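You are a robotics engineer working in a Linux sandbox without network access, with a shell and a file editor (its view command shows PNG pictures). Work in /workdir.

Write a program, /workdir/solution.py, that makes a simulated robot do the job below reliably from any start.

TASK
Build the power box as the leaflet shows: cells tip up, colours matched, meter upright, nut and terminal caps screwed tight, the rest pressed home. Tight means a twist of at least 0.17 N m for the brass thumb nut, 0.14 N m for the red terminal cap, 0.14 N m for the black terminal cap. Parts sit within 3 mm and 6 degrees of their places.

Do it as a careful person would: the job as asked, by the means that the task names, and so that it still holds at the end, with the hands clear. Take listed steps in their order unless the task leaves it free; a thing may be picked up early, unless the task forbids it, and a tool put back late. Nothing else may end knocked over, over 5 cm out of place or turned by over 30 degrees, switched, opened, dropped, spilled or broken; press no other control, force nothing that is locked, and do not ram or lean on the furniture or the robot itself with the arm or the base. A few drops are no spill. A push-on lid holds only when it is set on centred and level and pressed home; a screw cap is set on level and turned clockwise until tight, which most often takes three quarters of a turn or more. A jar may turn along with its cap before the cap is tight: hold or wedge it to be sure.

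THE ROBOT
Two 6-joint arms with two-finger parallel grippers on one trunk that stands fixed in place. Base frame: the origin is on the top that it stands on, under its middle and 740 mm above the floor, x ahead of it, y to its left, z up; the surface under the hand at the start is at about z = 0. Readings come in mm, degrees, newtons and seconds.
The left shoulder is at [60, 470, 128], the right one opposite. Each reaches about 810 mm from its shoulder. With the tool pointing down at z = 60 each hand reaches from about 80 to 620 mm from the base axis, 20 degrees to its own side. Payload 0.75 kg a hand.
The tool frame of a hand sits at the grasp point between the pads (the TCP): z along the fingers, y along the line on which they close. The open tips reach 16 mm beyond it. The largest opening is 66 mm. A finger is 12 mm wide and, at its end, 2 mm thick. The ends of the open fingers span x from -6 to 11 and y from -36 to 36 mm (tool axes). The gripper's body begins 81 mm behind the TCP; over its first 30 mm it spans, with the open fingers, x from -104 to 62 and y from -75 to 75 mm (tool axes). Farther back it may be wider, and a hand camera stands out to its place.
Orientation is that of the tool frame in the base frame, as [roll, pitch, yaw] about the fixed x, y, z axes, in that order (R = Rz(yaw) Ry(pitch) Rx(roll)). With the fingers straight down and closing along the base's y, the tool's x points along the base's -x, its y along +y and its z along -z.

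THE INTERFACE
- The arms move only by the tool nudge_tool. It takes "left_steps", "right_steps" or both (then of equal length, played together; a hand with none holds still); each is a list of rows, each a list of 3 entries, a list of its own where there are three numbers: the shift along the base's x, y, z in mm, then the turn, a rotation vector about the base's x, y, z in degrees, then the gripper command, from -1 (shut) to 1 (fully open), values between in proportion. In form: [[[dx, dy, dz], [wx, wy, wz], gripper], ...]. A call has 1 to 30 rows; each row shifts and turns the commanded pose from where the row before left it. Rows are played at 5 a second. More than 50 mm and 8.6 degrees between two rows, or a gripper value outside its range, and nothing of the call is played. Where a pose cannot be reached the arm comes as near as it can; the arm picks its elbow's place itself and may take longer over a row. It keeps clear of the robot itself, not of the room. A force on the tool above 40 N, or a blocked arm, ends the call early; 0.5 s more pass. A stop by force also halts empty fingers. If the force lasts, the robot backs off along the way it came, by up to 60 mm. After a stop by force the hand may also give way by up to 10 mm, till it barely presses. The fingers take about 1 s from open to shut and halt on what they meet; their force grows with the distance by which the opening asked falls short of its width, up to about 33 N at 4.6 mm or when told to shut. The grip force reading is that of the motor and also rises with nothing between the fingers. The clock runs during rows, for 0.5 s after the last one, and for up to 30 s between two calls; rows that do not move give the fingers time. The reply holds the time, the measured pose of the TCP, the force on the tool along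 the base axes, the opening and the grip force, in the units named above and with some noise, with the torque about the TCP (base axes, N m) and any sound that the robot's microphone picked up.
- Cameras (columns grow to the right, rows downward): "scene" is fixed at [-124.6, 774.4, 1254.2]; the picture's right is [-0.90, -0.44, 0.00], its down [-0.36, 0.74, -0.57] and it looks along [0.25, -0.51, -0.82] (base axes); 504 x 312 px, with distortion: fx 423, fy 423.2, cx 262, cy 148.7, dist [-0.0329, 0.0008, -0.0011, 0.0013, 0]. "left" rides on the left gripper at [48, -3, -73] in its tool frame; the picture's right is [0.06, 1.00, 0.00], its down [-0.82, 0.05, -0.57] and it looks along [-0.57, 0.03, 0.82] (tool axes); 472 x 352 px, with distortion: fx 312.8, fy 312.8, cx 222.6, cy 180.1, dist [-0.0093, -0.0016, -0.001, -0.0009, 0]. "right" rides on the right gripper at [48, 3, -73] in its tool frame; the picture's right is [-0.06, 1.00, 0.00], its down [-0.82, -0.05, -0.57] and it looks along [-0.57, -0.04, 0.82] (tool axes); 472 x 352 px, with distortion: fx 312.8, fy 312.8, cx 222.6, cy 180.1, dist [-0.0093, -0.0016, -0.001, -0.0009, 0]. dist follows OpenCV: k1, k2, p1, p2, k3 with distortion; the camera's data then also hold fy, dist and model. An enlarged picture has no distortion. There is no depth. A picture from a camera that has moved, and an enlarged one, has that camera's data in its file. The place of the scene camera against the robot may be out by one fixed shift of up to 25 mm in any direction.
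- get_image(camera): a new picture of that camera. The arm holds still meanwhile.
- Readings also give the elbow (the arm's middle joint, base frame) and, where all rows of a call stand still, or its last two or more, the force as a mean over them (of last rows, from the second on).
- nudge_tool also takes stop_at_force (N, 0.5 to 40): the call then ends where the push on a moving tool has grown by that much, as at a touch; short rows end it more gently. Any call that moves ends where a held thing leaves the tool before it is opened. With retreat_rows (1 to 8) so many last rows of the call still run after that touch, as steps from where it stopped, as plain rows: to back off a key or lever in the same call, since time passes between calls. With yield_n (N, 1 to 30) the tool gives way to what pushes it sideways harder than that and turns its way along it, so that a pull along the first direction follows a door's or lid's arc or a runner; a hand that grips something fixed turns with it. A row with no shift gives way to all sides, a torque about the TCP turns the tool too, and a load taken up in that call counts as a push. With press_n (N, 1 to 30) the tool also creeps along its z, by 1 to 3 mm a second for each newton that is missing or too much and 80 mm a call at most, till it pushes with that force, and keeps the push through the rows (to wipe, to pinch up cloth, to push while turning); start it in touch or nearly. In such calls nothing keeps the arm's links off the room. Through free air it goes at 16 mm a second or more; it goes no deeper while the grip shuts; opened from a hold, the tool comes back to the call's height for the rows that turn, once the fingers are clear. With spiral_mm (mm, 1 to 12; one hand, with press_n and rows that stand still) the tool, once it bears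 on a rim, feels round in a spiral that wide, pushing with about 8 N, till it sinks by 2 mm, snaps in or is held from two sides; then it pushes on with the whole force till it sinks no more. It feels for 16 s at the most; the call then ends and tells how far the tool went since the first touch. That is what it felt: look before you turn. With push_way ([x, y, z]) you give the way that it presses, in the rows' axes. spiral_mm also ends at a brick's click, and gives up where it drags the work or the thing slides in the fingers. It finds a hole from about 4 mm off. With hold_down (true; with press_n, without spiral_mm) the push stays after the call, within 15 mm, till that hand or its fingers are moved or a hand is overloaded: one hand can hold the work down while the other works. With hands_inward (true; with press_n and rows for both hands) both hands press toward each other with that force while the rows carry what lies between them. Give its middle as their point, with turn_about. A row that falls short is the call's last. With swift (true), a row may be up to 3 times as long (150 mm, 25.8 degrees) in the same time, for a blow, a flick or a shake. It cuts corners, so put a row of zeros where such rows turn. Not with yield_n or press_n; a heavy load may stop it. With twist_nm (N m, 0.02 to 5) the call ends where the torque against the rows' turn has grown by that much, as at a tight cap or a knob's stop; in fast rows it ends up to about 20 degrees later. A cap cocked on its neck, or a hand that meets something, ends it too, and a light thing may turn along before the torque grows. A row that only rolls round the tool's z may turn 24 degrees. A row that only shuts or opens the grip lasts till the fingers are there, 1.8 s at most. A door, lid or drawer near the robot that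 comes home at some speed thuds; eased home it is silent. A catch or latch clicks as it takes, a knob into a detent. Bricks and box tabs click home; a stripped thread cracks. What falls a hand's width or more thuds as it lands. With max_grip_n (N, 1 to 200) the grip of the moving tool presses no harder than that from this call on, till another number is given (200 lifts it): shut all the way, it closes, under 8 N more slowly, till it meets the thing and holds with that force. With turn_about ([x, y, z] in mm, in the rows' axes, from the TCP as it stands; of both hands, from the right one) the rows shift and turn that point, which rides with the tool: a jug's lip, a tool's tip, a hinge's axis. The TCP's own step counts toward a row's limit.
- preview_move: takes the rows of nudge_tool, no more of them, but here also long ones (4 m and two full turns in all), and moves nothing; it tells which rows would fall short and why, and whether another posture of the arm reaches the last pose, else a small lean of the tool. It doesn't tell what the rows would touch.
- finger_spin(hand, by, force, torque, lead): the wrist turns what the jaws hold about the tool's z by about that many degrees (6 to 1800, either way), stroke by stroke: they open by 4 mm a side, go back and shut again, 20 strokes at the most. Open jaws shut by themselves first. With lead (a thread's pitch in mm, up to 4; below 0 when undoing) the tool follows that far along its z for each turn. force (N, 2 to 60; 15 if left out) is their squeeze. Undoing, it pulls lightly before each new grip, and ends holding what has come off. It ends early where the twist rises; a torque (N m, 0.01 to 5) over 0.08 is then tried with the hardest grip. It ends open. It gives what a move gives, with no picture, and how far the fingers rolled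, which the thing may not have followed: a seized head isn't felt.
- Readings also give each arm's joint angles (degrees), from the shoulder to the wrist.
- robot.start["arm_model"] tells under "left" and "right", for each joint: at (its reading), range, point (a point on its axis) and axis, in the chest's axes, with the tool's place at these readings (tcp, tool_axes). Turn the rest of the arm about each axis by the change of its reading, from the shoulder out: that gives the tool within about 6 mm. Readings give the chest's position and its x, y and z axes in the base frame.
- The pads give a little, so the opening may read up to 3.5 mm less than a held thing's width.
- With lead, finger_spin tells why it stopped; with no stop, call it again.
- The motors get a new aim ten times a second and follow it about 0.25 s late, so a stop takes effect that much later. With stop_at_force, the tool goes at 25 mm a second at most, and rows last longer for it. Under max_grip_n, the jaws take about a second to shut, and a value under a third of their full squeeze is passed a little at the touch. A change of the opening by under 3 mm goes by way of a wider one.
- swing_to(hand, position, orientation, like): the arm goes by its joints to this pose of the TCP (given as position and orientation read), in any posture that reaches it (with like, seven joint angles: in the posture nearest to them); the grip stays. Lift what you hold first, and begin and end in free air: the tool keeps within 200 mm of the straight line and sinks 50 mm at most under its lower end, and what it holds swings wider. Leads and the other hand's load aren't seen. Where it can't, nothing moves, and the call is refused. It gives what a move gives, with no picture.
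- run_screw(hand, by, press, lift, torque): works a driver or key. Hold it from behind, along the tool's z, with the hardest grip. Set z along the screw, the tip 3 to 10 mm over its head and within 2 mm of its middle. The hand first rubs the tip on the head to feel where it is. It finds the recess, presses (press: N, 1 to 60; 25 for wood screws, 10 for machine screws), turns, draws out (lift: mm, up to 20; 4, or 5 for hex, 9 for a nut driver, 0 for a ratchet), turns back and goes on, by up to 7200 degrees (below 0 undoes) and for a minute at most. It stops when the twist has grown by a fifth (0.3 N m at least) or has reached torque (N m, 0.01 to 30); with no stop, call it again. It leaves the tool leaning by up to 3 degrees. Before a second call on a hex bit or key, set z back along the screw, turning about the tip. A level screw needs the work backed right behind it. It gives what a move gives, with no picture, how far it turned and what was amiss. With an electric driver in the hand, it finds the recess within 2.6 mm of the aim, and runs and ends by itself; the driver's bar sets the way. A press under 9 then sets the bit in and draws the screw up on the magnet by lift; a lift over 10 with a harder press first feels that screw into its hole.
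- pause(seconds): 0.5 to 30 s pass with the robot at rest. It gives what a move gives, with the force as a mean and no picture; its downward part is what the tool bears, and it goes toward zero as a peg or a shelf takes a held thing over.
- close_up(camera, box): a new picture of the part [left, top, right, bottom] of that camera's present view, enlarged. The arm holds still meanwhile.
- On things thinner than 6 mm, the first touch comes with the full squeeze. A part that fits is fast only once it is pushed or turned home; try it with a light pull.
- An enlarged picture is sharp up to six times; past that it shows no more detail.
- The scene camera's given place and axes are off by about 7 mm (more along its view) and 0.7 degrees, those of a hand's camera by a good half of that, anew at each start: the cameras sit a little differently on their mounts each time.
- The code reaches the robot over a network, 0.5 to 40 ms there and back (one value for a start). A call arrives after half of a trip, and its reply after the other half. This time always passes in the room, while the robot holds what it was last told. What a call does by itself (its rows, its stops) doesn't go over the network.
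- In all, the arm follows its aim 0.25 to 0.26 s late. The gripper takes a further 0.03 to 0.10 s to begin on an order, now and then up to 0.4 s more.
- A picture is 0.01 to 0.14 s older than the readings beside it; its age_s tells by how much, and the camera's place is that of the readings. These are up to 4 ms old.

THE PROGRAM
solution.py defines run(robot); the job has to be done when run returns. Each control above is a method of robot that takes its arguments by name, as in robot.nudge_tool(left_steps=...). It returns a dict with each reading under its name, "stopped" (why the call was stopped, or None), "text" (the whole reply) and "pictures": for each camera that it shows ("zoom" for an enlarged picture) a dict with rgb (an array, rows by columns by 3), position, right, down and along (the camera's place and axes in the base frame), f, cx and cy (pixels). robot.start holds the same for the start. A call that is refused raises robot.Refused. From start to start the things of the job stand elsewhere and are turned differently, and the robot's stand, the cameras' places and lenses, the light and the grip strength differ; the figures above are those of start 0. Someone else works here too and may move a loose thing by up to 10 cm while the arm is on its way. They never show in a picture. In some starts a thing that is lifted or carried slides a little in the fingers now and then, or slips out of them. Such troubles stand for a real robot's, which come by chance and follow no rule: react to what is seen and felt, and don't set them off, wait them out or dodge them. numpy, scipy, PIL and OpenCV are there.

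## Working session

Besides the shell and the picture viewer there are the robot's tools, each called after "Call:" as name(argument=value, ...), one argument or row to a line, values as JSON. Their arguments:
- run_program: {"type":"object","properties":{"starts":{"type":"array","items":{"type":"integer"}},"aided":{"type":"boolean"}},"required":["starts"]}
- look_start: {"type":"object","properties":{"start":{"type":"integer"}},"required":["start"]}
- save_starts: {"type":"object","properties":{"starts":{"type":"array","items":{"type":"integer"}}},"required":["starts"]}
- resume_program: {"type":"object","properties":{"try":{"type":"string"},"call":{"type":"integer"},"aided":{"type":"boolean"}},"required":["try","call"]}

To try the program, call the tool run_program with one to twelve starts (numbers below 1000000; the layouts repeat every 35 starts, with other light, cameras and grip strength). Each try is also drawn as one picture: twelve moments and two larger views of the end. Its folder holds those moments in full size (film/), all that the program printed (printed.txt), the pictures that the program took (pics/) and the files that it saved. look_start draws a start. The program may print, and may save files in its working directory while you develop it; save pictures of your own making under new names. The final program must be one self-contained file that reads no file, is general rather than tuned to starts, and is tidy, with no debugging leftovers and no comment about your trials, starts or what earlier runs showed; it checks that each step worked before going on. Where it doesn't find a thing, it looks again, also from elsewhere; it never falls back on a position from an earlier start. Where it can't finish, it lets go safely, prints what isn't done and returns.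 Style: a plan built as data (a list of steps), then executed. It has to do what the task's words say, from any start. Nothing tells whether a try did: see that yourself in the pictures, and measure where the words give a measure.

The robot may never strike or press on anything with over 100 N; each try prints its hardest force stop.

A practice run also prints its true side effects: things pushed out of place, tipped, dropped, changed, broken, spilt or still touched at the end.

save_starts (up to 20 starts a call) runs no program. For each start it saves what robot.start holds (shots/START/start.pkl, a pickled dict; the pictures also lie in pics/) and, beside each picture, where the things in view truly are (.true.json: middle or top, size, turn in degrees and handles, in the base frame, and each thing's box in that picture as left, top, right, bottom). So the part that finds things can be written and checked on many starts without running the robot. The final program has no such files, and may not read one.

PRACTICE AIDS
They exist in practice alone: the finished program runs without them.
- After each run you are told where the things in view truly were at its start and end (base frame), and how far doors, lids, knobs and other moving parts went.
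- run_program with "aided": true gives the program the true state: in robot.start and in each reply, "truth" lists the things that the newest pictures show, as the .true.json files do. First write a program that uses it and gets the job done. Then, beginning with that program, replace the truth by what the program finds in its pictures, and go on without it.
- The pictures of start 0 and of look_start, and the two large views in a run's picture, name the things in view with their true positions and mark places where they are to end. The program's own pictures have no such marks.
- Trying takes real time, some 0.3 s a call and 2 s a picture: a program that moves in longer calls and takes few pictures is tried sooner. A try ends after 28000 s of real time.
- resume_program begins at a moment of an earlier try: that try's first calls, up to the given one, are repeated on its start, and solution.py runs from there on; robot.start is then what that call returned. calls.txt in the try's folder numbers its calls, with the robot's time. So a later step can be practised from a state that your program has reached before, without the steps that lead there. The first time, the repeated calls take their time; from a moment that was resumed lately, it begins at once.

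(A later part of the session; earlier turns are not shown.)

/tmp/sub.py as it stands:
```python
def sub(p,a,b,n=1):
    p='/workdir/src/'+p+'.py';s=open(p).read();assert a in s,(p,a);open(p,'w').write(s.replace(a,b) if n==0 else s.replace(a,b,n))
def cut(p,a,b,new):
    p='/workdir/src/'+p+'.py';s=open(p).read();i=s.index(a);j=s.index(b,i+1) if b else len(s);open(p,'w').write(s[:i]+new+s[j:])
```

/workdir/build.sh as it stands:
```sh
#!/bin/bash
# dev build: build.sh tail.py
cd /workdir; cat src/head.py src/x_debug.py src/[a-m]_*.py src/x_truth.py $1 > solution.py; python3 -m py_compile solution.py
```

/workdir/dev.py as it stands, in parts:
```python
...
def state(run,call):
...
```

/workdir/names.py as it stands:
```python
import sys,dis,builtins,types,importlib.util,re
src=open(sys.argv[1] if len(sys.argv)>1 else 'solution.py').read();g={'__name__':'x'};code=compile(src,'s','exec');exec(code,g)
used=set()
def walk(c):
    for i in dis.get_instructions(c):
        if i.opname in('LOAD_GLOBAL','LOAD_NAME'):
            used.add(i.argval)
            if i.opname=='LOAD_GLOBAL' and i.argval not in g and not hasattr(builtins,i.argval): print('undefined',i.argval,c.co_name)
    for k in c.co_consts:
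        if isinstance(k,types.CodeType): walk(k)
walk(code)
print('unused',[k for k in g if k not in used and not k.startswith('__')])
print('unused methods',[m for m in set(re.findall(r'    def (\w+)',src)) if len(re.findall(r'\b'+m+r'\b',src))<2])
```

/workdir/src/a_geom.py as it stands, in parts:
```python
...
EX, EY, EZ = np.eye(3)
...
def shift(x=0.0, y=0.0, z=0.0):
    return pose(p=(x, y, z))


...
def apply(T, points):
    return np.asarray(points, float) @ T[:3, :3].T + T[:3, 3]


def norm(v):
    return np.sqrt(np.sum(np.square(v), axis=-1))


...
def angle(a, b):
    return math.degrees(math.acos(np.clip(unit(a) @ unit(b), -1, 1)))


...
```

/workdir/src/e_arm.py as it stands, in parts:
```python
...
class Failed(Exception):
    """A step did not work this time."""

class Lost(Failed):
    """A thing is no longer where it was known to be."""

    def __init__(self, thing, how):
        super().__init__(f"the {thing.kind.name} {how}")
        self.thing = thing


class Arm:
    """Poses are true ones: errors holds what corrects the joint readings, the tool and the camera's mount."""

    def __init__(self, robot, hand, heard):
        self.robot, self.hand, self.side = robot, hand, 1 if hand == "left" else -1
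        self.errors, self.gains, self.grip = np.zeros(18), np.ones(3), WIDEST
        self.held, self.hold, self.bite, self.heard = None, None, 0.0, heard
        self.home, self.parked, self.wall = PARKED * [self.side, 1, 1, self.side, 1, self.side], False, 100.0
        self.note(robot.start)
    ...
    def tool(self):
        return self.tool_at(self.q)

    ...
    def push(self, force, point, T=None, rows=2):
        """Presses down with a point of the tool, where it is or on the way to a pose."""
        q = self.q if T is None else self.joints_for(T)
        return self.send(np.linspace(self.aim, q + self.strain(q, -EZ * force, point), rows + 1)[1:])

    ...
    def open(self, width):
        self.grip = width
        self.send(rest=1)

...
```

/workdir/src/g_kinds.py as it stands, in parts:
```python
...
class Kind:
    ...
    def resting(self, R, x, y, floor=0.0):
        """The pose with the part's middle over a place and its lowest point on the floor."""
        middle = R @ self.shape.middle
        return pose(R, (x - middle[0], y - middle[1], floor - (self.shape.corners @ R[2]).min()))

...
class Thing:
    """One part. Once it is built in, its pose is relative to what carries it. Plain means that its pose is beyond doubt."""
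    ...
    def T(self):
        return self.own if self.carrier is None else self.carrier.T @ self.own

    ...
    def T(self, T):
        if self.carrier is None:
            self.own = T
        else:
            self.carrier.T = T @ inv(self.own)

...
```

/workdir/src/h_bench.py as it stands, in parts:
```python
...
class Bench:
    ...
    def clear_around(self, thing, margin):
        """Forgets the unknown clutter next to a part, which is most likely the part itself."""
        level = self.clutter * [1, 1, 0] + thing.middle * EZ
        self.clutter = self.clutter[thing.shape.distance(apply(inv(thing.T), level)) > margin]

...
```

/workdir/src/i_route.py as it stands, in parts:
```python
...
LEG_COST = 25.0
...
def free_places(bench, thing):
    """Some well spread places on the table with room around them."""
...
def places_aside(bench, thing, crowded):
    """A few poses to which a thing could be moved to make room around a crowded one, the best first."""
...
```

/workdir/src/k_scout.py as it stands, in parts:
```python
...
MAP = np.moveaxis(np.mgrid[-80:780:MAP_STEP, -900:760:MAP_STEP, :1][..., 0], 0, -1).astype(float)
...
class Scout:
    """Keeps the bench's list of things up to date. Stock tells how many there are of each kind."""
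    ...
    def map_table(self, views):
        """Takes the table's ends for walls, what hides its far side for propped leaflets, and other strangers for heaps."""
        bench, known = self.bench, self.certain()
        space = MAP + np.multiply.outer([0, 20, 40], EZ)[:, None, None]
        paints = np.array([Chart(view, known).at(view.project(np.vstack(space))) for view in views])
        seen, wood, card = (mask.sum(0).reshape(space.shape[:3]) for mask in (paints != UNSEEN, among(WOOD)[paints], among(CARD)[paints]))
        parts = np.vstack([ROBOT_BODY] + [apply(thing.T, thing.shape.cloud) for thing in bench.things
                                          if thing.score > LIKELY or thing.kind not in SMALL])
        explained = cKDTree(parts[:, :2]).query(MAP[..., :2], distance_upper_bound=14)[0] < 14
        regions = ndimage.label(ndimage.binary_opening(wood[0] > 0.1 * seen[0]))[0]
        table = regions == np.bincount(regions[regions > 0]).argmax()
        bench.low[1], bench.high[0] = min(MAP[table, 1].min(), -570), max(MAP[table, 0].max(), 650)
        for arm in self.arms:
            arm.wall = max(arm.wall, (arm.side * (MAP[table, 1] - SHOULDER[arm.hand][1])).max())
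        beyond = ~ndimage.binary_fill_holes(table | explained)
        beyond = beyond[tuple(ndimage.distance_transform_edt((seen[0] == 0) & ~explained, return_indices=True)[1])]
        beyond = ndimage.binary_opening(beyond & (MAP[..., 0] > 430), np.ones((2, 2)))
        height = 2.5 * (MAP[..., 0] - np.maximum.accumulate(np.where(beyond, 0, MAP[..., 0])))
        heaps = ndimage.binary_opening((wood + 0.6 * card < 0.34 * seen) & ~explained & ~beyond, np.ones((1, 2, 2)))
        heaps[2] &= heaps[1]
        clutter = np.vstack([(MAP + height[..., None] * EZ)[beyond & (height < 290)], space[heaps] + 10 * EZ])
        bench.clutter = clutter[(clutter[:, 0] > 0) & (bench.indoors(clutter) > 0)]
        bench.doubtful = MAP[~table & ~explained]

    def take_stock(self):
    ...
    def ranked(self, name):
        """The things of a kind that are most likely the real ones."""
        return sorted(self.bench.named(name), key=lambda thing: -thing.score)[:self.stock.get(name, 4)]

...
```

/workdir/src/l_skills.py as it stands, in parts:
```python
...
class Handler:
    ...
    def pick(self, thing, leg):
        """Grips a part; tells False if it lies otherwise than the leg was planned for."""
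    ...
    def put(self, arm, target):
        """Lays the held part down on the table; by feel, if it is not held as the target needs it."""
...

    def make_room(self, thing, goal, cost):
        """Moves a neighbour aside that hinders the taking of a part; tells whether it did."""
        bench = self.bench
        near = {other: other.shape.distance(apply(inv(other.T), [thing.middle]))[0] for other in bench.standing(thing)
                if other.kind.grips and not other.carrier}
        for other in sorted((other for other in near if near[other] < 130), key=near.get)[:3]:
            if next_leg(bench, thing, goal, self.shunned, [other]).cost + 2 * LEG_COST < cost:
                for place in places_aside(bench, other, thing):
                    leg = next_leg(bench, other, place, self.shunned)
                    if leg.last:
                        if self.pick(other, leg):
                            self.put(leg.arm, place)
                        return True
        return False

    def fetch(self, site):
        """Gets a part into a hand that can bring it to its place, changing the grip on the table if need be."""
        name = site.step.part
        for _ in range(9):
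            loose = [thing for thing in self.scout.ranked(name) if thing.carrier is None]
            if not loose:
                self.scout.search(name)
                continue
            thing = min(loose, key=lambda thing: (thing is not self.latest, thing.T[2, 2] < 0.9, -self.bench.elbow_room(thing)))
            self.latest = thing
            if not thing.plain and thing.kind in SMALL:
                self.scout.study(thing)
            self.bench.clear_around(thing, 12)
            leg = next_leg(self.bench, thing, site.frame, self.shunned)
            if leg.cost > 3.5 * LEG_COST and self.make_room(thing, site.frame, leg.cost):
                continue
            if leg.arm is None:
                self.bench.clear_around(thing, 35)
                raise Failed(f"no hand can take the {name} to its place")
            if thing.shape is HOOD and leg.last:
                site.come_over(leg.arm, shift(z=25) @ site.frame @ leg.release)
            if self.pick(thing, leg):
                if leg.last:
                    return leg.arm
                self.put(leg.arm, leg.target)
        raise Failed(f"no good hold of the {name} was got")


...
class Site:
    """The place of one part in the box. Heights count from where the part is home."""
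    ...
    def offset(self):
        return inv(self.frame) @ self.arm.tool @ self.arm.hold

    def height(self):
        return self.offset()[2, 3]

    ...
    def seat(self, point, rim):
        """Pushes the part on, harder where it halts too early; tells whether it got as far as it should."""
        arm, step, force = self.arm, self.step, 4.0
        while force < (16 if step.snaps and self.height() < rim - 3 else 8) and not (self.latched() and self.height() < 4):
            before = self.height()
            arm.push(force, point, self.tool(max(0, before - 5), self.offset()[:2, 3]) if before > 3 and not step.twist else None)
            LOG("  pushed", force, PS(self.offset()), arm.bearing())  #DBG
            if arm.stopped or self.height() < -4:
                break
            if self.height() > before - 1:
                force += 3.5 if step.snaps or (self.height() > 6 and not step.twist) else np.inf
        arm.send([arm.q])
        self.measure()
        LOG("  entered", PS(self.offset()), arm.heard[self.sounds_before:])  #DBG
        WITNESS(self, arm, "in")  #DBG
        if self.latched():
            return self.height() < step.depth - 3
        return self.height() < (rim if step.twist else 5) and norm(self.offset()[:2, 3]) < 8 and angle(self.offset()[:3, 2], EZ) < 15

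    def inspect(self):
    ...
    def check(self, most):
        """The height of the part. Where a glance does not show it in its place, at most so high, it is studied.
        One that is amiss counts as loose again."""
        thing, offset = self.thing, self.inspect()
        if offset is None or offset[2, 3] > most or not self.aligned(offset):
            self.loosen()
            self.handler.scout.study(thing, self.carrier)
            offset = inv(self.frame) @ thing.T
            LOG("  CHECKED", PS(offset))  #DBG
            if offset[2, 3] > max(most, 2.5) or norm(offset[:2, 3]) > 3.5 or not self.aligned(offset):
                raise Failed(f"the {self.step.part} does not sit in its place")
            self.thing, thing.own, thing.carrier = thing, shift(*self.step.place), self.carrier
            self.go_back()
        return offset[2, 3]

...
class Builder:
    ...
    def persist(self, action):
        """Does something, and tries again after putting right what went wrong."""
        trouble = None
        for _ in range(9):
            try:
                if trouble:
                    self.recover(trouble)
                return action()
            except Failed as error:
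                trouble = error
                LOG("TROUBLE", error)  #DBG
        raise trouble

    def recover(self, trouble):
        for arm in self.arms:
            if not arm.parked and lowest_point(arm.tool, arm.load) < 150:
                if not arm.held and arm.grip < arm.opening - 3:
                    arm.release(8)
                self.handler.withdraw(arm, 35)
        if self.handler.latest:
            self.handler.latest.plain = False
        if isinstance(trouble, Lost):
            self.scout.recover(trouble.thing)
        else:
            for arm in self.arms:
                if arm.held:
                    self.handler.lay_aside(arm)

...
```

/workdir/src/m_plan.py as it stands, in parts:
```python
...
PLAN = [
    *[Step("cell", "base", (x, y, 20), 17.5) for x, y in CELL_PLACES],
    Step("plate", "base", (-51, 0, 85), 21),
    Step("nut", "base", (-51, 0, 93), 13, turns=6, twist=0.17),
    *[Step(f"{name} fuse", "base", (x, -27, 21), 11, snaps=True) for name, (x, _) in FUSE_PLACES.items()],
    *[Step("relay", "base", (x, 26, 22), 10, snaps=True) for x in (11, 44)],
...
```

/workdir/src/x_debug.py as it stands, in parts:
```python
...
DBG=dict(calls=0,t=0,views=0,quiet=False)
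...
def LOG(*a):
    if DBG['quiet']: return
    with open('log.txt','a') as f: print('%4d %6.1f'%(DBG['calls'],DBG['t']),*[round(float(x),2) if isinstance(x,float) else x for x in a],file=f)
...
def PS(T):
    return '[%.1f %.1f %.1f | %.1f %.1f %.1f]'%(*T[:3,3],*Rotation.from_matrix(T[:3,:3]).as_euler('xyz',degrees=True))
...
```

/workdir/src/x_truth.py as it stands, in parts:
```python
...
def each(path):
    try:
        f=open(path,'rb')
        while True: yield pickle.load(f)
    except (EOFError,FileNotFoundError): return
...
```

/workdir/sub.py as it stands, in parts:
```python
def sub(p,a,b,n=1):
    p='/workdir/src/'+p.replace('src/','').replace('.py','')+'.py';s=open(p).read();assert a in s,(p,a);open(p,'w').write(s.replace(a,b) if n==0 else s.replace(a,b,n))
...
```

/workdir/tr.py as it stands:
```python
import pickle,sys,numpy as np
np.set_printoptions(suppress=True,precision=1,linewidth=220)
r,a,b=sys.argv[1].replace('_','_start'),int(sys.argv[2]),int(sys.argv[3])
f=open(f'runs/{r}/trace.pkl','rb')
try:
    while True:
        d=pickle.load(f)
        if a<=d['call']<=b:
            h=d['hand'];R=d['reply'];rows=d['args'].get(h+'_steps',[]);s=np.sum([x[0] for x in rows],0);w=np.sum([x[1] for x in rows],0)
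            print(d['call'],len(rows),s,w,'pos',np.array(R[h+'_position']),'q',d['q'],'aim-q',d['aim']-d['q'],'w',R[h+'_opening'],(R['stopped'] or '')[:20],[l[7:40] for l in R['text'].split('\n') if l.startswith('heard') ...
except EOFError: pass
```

View /tmp/a.png

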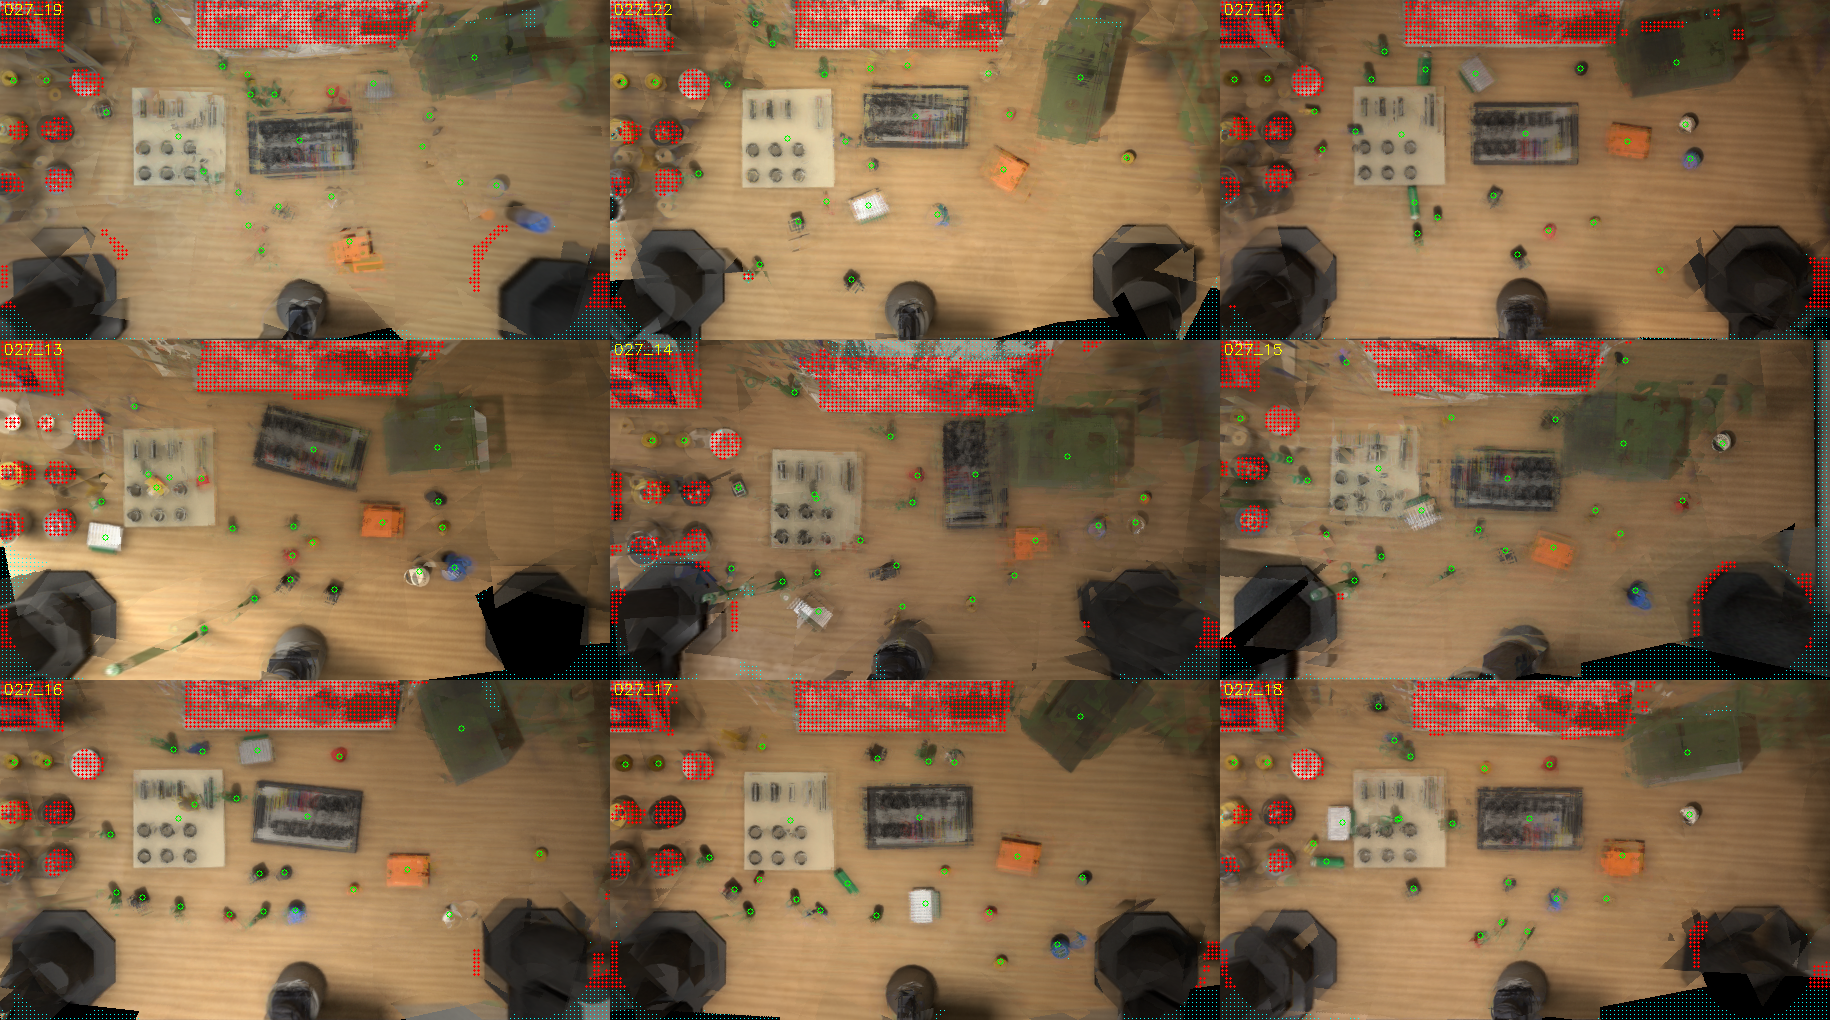

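```bash
cd /workdir && grep -h "out of reach, appr" runs/02[5-7]_start*/log.txt | sed -E 's/F \[.*(left|right) hand out of reach, approached as far as the arm can//' | cut -c1-230 | head -40; ./py tr.py 027_21 657 658;  ./py tr.py 027_21 702 703; ./py tr.py 027_21 713 716; awk '$1==1121' runs/027_start13/log.txt | cut -c1-400; grep -h USAGE runs/027*/log.txt; grep -h "reconcile" runs/027*/log.txt | cut -c1-150 | head -8
```

```text
 326  292.4       > nudge_ {'right_steps': 1} [ 189.48 -107.08  222.05] : row 1 (row 1: joint 5 at its end (1 is at the shoulder); short by 3.0 mm and 2.0 degrees) / stops so far: 7, the hardest at 40 N
 603  557.2       > nudge_ {'left_steps': 12} [113.92  18.01  71.19] : row 6 (row 6: the arm would meet the robot's body; short by 5.0 mm and 0.0 degrees)
 370  337.7       > nudge_ {'right_steps': 4} [308.96 109.38 148.91] : row 3 (row 3: the arm is stretched; short by 6.0 mm and 1.0 degrees)
 401  357.5       > nudge_ {'right_steps': 1} [301.01 113.92 131.46] : row 1 (row 1: the arm is stretched; short by 4.0 mm and 0.0 degrees)
1121 1350.5       > nudge_ {'left_steps': 1} [447.98  29.57 149.57] : row 1 (row 1: the arm is stretched; short by 31.0 mm and 6.0 degrees)
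 658  768.8       > nudge_ {'right_steps': 5} [155.51 -45.14  60.04] : row 4 (row 4: the arm would meet the robot's body; short by 11.0 mm and 0.0 degrees) / head pan, tilt: [3.5, 53.8]
 703  848.3       > nudge_ {'right_steps': 4} [158.08 -45.16  59.47] : row 3 (row 3: the arm would meet the robot's body; short by 9.0 mm and 0.0 degrees) / head pan, tilt: [3.5, 53.8]
657 1 [ 0.3 -0.4  9. ] [1.  0.4 0.5] pos [119.1 -36.8  86.6] q [102.9  13.5 121.9 -81.3  51.4 -57. ] aim-q [-0.3 -0.5  0.6 -0.5 -0.2  0.1] w 27.9  
658 5 [ 25.4  19.4 -31.4] [-1.   0.2  0.1] pos [135.9 -27.5  69.2] q [ 99.8  16.9 120.8 -84.5  49.1 -55.2] aim-q [0. 0. 0. 0. 0. 0.] w 27.9  
702 1 [1.9 4.2 5.8] [ 0.6  0.2 -0.6] pos [121.8 -39.8  83. ] q [102.5  13.6 122.4 -81.1  51.2 -57.2] aim-q [-0.1  0.4 -0.5 -0.2 -0.  -0. ] w 27.9  
703 4 [ 25.2  18.1 -26.3] [-0.5  0.1  0.5] pos [138.4 -27.5  68.5] q [ 99.3  16.8 121.  -85.   48.6 -55.1] aim-q [0. 0. 0. 0. 0. 0.] w 27.9  
713 1 [ 0.4 -0.  10.7] [ 1.3 -0.7  0.2] pos [126.8 -38.9  85.7] q [ 99.5  11.6 119.1 -69.1  47.4 109.5] aim-q [ 0.1 -0.9  0.4 -0.   0.3 -0.2] w 27.9  
714 5 [ 29.   22.1 -42.3] [-1.2  0.4  0.4] pos [155.6 -21.9  50.5] q [ 94.4  18.2 117.2 -74.9  42.3 112.9] aim-q [-0.2  0.7 -0.4 -0.4 -0.5  0.3] w 27.9  
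715 1 [-1.1 -1.  -2.7] [-0.2 -0.1  0.3] pos [155.  -20.5  49.4] q [ 94.4  18.4 117.2 -75.5  42.  113.4] aim-q [ 0.   0.7  0.  -0.4 -0.1  0.4] w 27.9  
1121 1350.5       > nudge_ {'left_steps': 1} [447.98  29.57 149.57] F [-7.9  7.6 -0.9] M [-0.25, -0.24, 0.01] w 32.3 0.1  left hand out of reach, approached as far as the arm can: row 1 (row 1: the arm is stretched; short by 31.0 mm and 6.0 degrees)
1121 1350.5 TROUBLE the left arm was stopped: out of reach
1226 1434.2 USAGE 398 MB 255.99
1199 1465.6 USAGE 321 MB 183.73
1182 1313.8 USAGE 333 MB 233.56
1110 1230.7 USAGE 343 MB 120.57
1077 1197.2 USAGE 328 MB 128.8
1104 1300.5 USAGE 354 MB 212.07
1418 1557.2 USAGE 340 MB 181.63
1297 1617.8 USAGE 348 MB 288.02
1123 1323.5 USAGE 325 MB 175.91
1063 1320.3 USAGE 345 MB 188.26
 821 1012.4 USAGE 352 MB 223.28
1087 1191.1 USAGE 323 MB 121.03
  21   26.9 reconcile [ 0.55 -0.19 -0.08  0.02 -0.02  0.02  0.12  0.46  0.35] 0.23
  39   48.5 reconcile [-0.41  0.02  0.19 -0.03  0.04 -0.01  0.32 -0.43  0.06] 0.47
  21   27.9 reconcile [ 0.4   0.49  0.11  0.05 -0.06 -0.01  0.4   0.36 -0.01] 0.31
  39   48.8 reconcile [-0.5   0.   -0.47  0.04 -0.01 -0.02 -0.25 -0.5   0.22] 0.5
  21   24.8 reconcile [-0.1  -0.41  0.13 -0.02 -0.03  0.02 -0.31 -0.14 -0.3 ] 0.61
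  39   45.4 reconcile [0.79 0.18 0.07 0.02 0.01 0.01 0.12 0.61 0.1 ] 0.35
  21   24.1 reconcile [ 1.07  0.34 -0.15 -0.   -0.04  0.02  0.26  0.71  0.37] 0.4
  39   46.2 reconcile [-0.49  0.11 -0.22  0.   -0.11 -0.03  0.15 -0.64  0.36] 0.52
```

```bash
cd /workdir && cp -r src bak/src_027 && cat sub.py && cat > /tmp/e.py <<'E'
exec(open('/workdir/sub.py').read())
sub('l_skills','''        arm, step, force = self.arm, self.step, 4.0
''','''        arm, step, force, entry = self.arm, self.step, 4.0, self.offset()[:2, 3]
''')
sub('l_skills','''            before = self.height()
            arm.push(force, point, self.tool(max(0, before - 5), self.offset()[:2, 3]) if before > 3 and not step.twist else None)
''','''            before, aside = self.height(), np.clip(self.offset()[:2, 3], entry - 1, entry + 1)
            arm.push(force, point, self.tool(max(0, before - 5), aside) if before > 3 and not step.twist else None)
''')
sub('l_skills','''        return self.height() < (rim if step.twist else 5) and norm(self.offset()[:2, 3]) < 8 and angle(self.offset()[:3, 2], EZ) < 15
''','''        level = angle(self.offset()[:3, 2], EZ) < (4.5 if step.snaps else 15)
        return level and self.height() < (rim if step.twist else 5) and norm(self.offset()[:2, 3]) < 8
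''')
sub('l_skills','''                raise Failed(f"the {self.step.part} does not sit in its place")''','''                raise Amiss(f"the {self.step.part} does not sit in its place")''')
sub('l_skills','''        if self.handler.latest:
''','''        if self.handler.latest and not isinstance(trouble, Amiss):
''')
sub('e_arm','''class Lost(Failed):''','''class Amiss(Failed):
    """A part has been seen to sit badly."""


class Lost(Failed):''')
sub('l_skills','''    def fetch(self, site):''','''    def clear_site(self, site):
        """Moves a loose part away that would be hard to take once its carrier is in place; tells whether it did."""
        bench, later, carrier = self.bench, copy.copy(self.bench), Thing(site.kind, site.frame)
        later.things = [thing for thing in bench.things if thing.kind is not site.kind] + [carrier]
        for step in (step for step in PLAN if step.onto == site.step.part):
            for thing in (thing for thing in self.scout.ranked(step.part) if thing.carrier is None):
                goal = site.frame @ shift(*step.place)
                later.clear_around(thing, 12)
                if next_leg(later, thing, goal, (), [carrier]).cost + LEG_COST < next_leg(later, thing, goal).cost:
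                    bench.clear_around(thing, 12)
                    places = sorted(free_places(bench, thing), key=lambda entry: -entry[1])
                    if self.move(thing, [thing.kind.resting(thing.T[:3, :3], *place) for place, _ in places]):
                        return True
        return False

    def fetch(self, site):''')
sub('l_skills','''                for place in places_aside(bench, other, thing):
                    leg = next_leg(bench, other, place, self.shunned)
                    if leg.last:
                        if self.pick(other, leg):
                            self.put(leg.arm, place)
                        return True
''','''                if self.move(other, places_aside(bench, other, thing)):
                    return True
''')
sub('l_skills','''    def make_room(self, thing, goal, cost):''','''    def move(self, thing, places):
        """Sets out to carry a part to the first of some poses that one hold can reach; tells whether there was one."""
        for place in places:
            leg = next_leg(self.bench, thing, place, self.shunned)
            if leg.last:
                if self.pick(thing, leg):
                    self.put(leg.arm, place)
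                return True
        return False

    def make_room(self, thing, goal, cost):''')
sub('l_skills','''        for _ in range(9):
            loose = [thing''','''        for _ in range(9):
            if self.clear_site(site):
                continue
            loose = [thing''')
sub('k_scout','''        bench.doubtful = MAP[~table & ~explained]
''','''        perches = [apply(thing.T, thing.shape.cloud) for thing in bench.things if thing.kind.perches]
        bench.doubtful = np.vstack([MAP[~table & ~explained], *perches])
''')
sub('l_skills','''            except Failed as error:
                trouble = error
                LOG("TROUBLE", error)  #DBG
''','''            except TROUBLES as error:
                trouble = error
                LOG("TROUBLE", error, "" if isinstance(error, Failed) else "CRASH " + __import__("traceback").format_exc())  #DBG
''')
sub('e_arm','''class Arm:''','''TROUBLES = (Failed, ArithmeticError, LookupError, ValueError, cv2.error)  # the others come of pictures that make no sense


class Arm:''')
E
./py /tmp/e.py && ./py names.py; cat > /tmp/t.py <<'E'
exec(open('/workdir/dev.py').read())
for s in range(12,24):
    run=f'027_start{s}';c=[d['calls'] for d in each(f'runs/{run}/states.pkl') if d['step']==14]
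    if not c: continue
    B=state(run,c[0]);sc=Scout.__new__(Scout);sc.bench=B;sc.stock=Counter([step.part for step in PLAN]);H=Handler(B,sc)
    H.pick=lambda t,leg:print('  pick',t.kind.name,t.middle,leg.cost,PS(t.T@leg.pick),PS(leg.target)) or False
    site=Site(H,PLAN[14]);t0=time.time();_n=next_leg;C=[]
    def next_leg(*a):
        l=_n(*a);C.append(round(float(l.cost),0));return l
    print(s,H.clear_site(site),C,round(time.time()-t0,1));next_leg=_n
E
./py /tmp/t.py
```

```text
def sub(p,a,b,n=1):
    p='/workdir/src/'+p.replace('src/','').replace('.py','')+'.py';s=open(p).read();assert a in s,(p,a);open(p,'w').write(s.replace(a,b) if n==0 else s.replace(a,b,n))
def cut(p,a,b,new):
    p='/workdir/src/'+p.replace('src/','').replace('.py','')+'.py';s=open(p).read();i=s.index(a);j=s.index(b,i+1) if b else len(s);open(p,'w').write(s[:i]+new+s[j:])
unused ['wrap', 'ON_BACK', 'ON_RIGHT', 'dev_leaflet', 'TELL', 'run']
unused methods ['__getattr__']
12 False [34.0, 39.0, 31.0, 38.0, 31.0, 39.0, 65.0, 71.0, 48.0, 60.0] 0.7
13 False [34.0, 39.0, 31.0, 38.0, 33.0, 40.0, 37.0, 42.0, 53.0, 59.0] 0.8
15 False [48.0, 56.0, 58.0, 68.0, 53.0, 64.0, 37.0, 41.0, 38.0, 43.0] 0.4
16 False [36.0, 42.0, 33.0, 41.0, 47.0, 56.0, 38.0, 49.0, 34.0, 44.0] 1.0
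17 False [32.0, 42.0, 31.0, 39.0, 37.0, 50.0, 42.0, 46.0, 47.0, 53.0] 0.8
18 False [48.0, 61.0, 29.0, 37.0, 30.0, 38.0, 46.0, 59.0, 37.0, 45.0] 1.0
19 False [32.0, 37.0, 30.0, 38.0, 34.0, 45.0, 72.0, 79.0, 49.0, 56.0] 0.9
20 False [37.0, 48.0, 33.0, 41.0, 39.0, 48.0, 38.0, 43.0, 47.0, 52.0] 0.8
21 False [41.0, 46.0, 31.0, 40.0, 36.0, 45.0, 55.0, 60.0, 59.0, 66.0] 0.5
  pick knob [488.09   5.34   9.05] 68.65394592285156 [486.4 -0.8 23.3 | 179.2 36.5 -107.4] [174.9 -219.9 0.2 | 0.6 0.5 -1.9]
22 True [68.0, inf, 69.0] 0.5
23 False [33.0, 39.0, 33.0, 41.0, 35.0, 42.0, 40.0, 45.0, 39.0, 47.0] 0.6
```

```bash
cd /workdir && echo 'def run(robot): dev_run(robot)' > /tmp/tail.py && ./build.sh /tmp/tail.py
```

```text
(no output)
```

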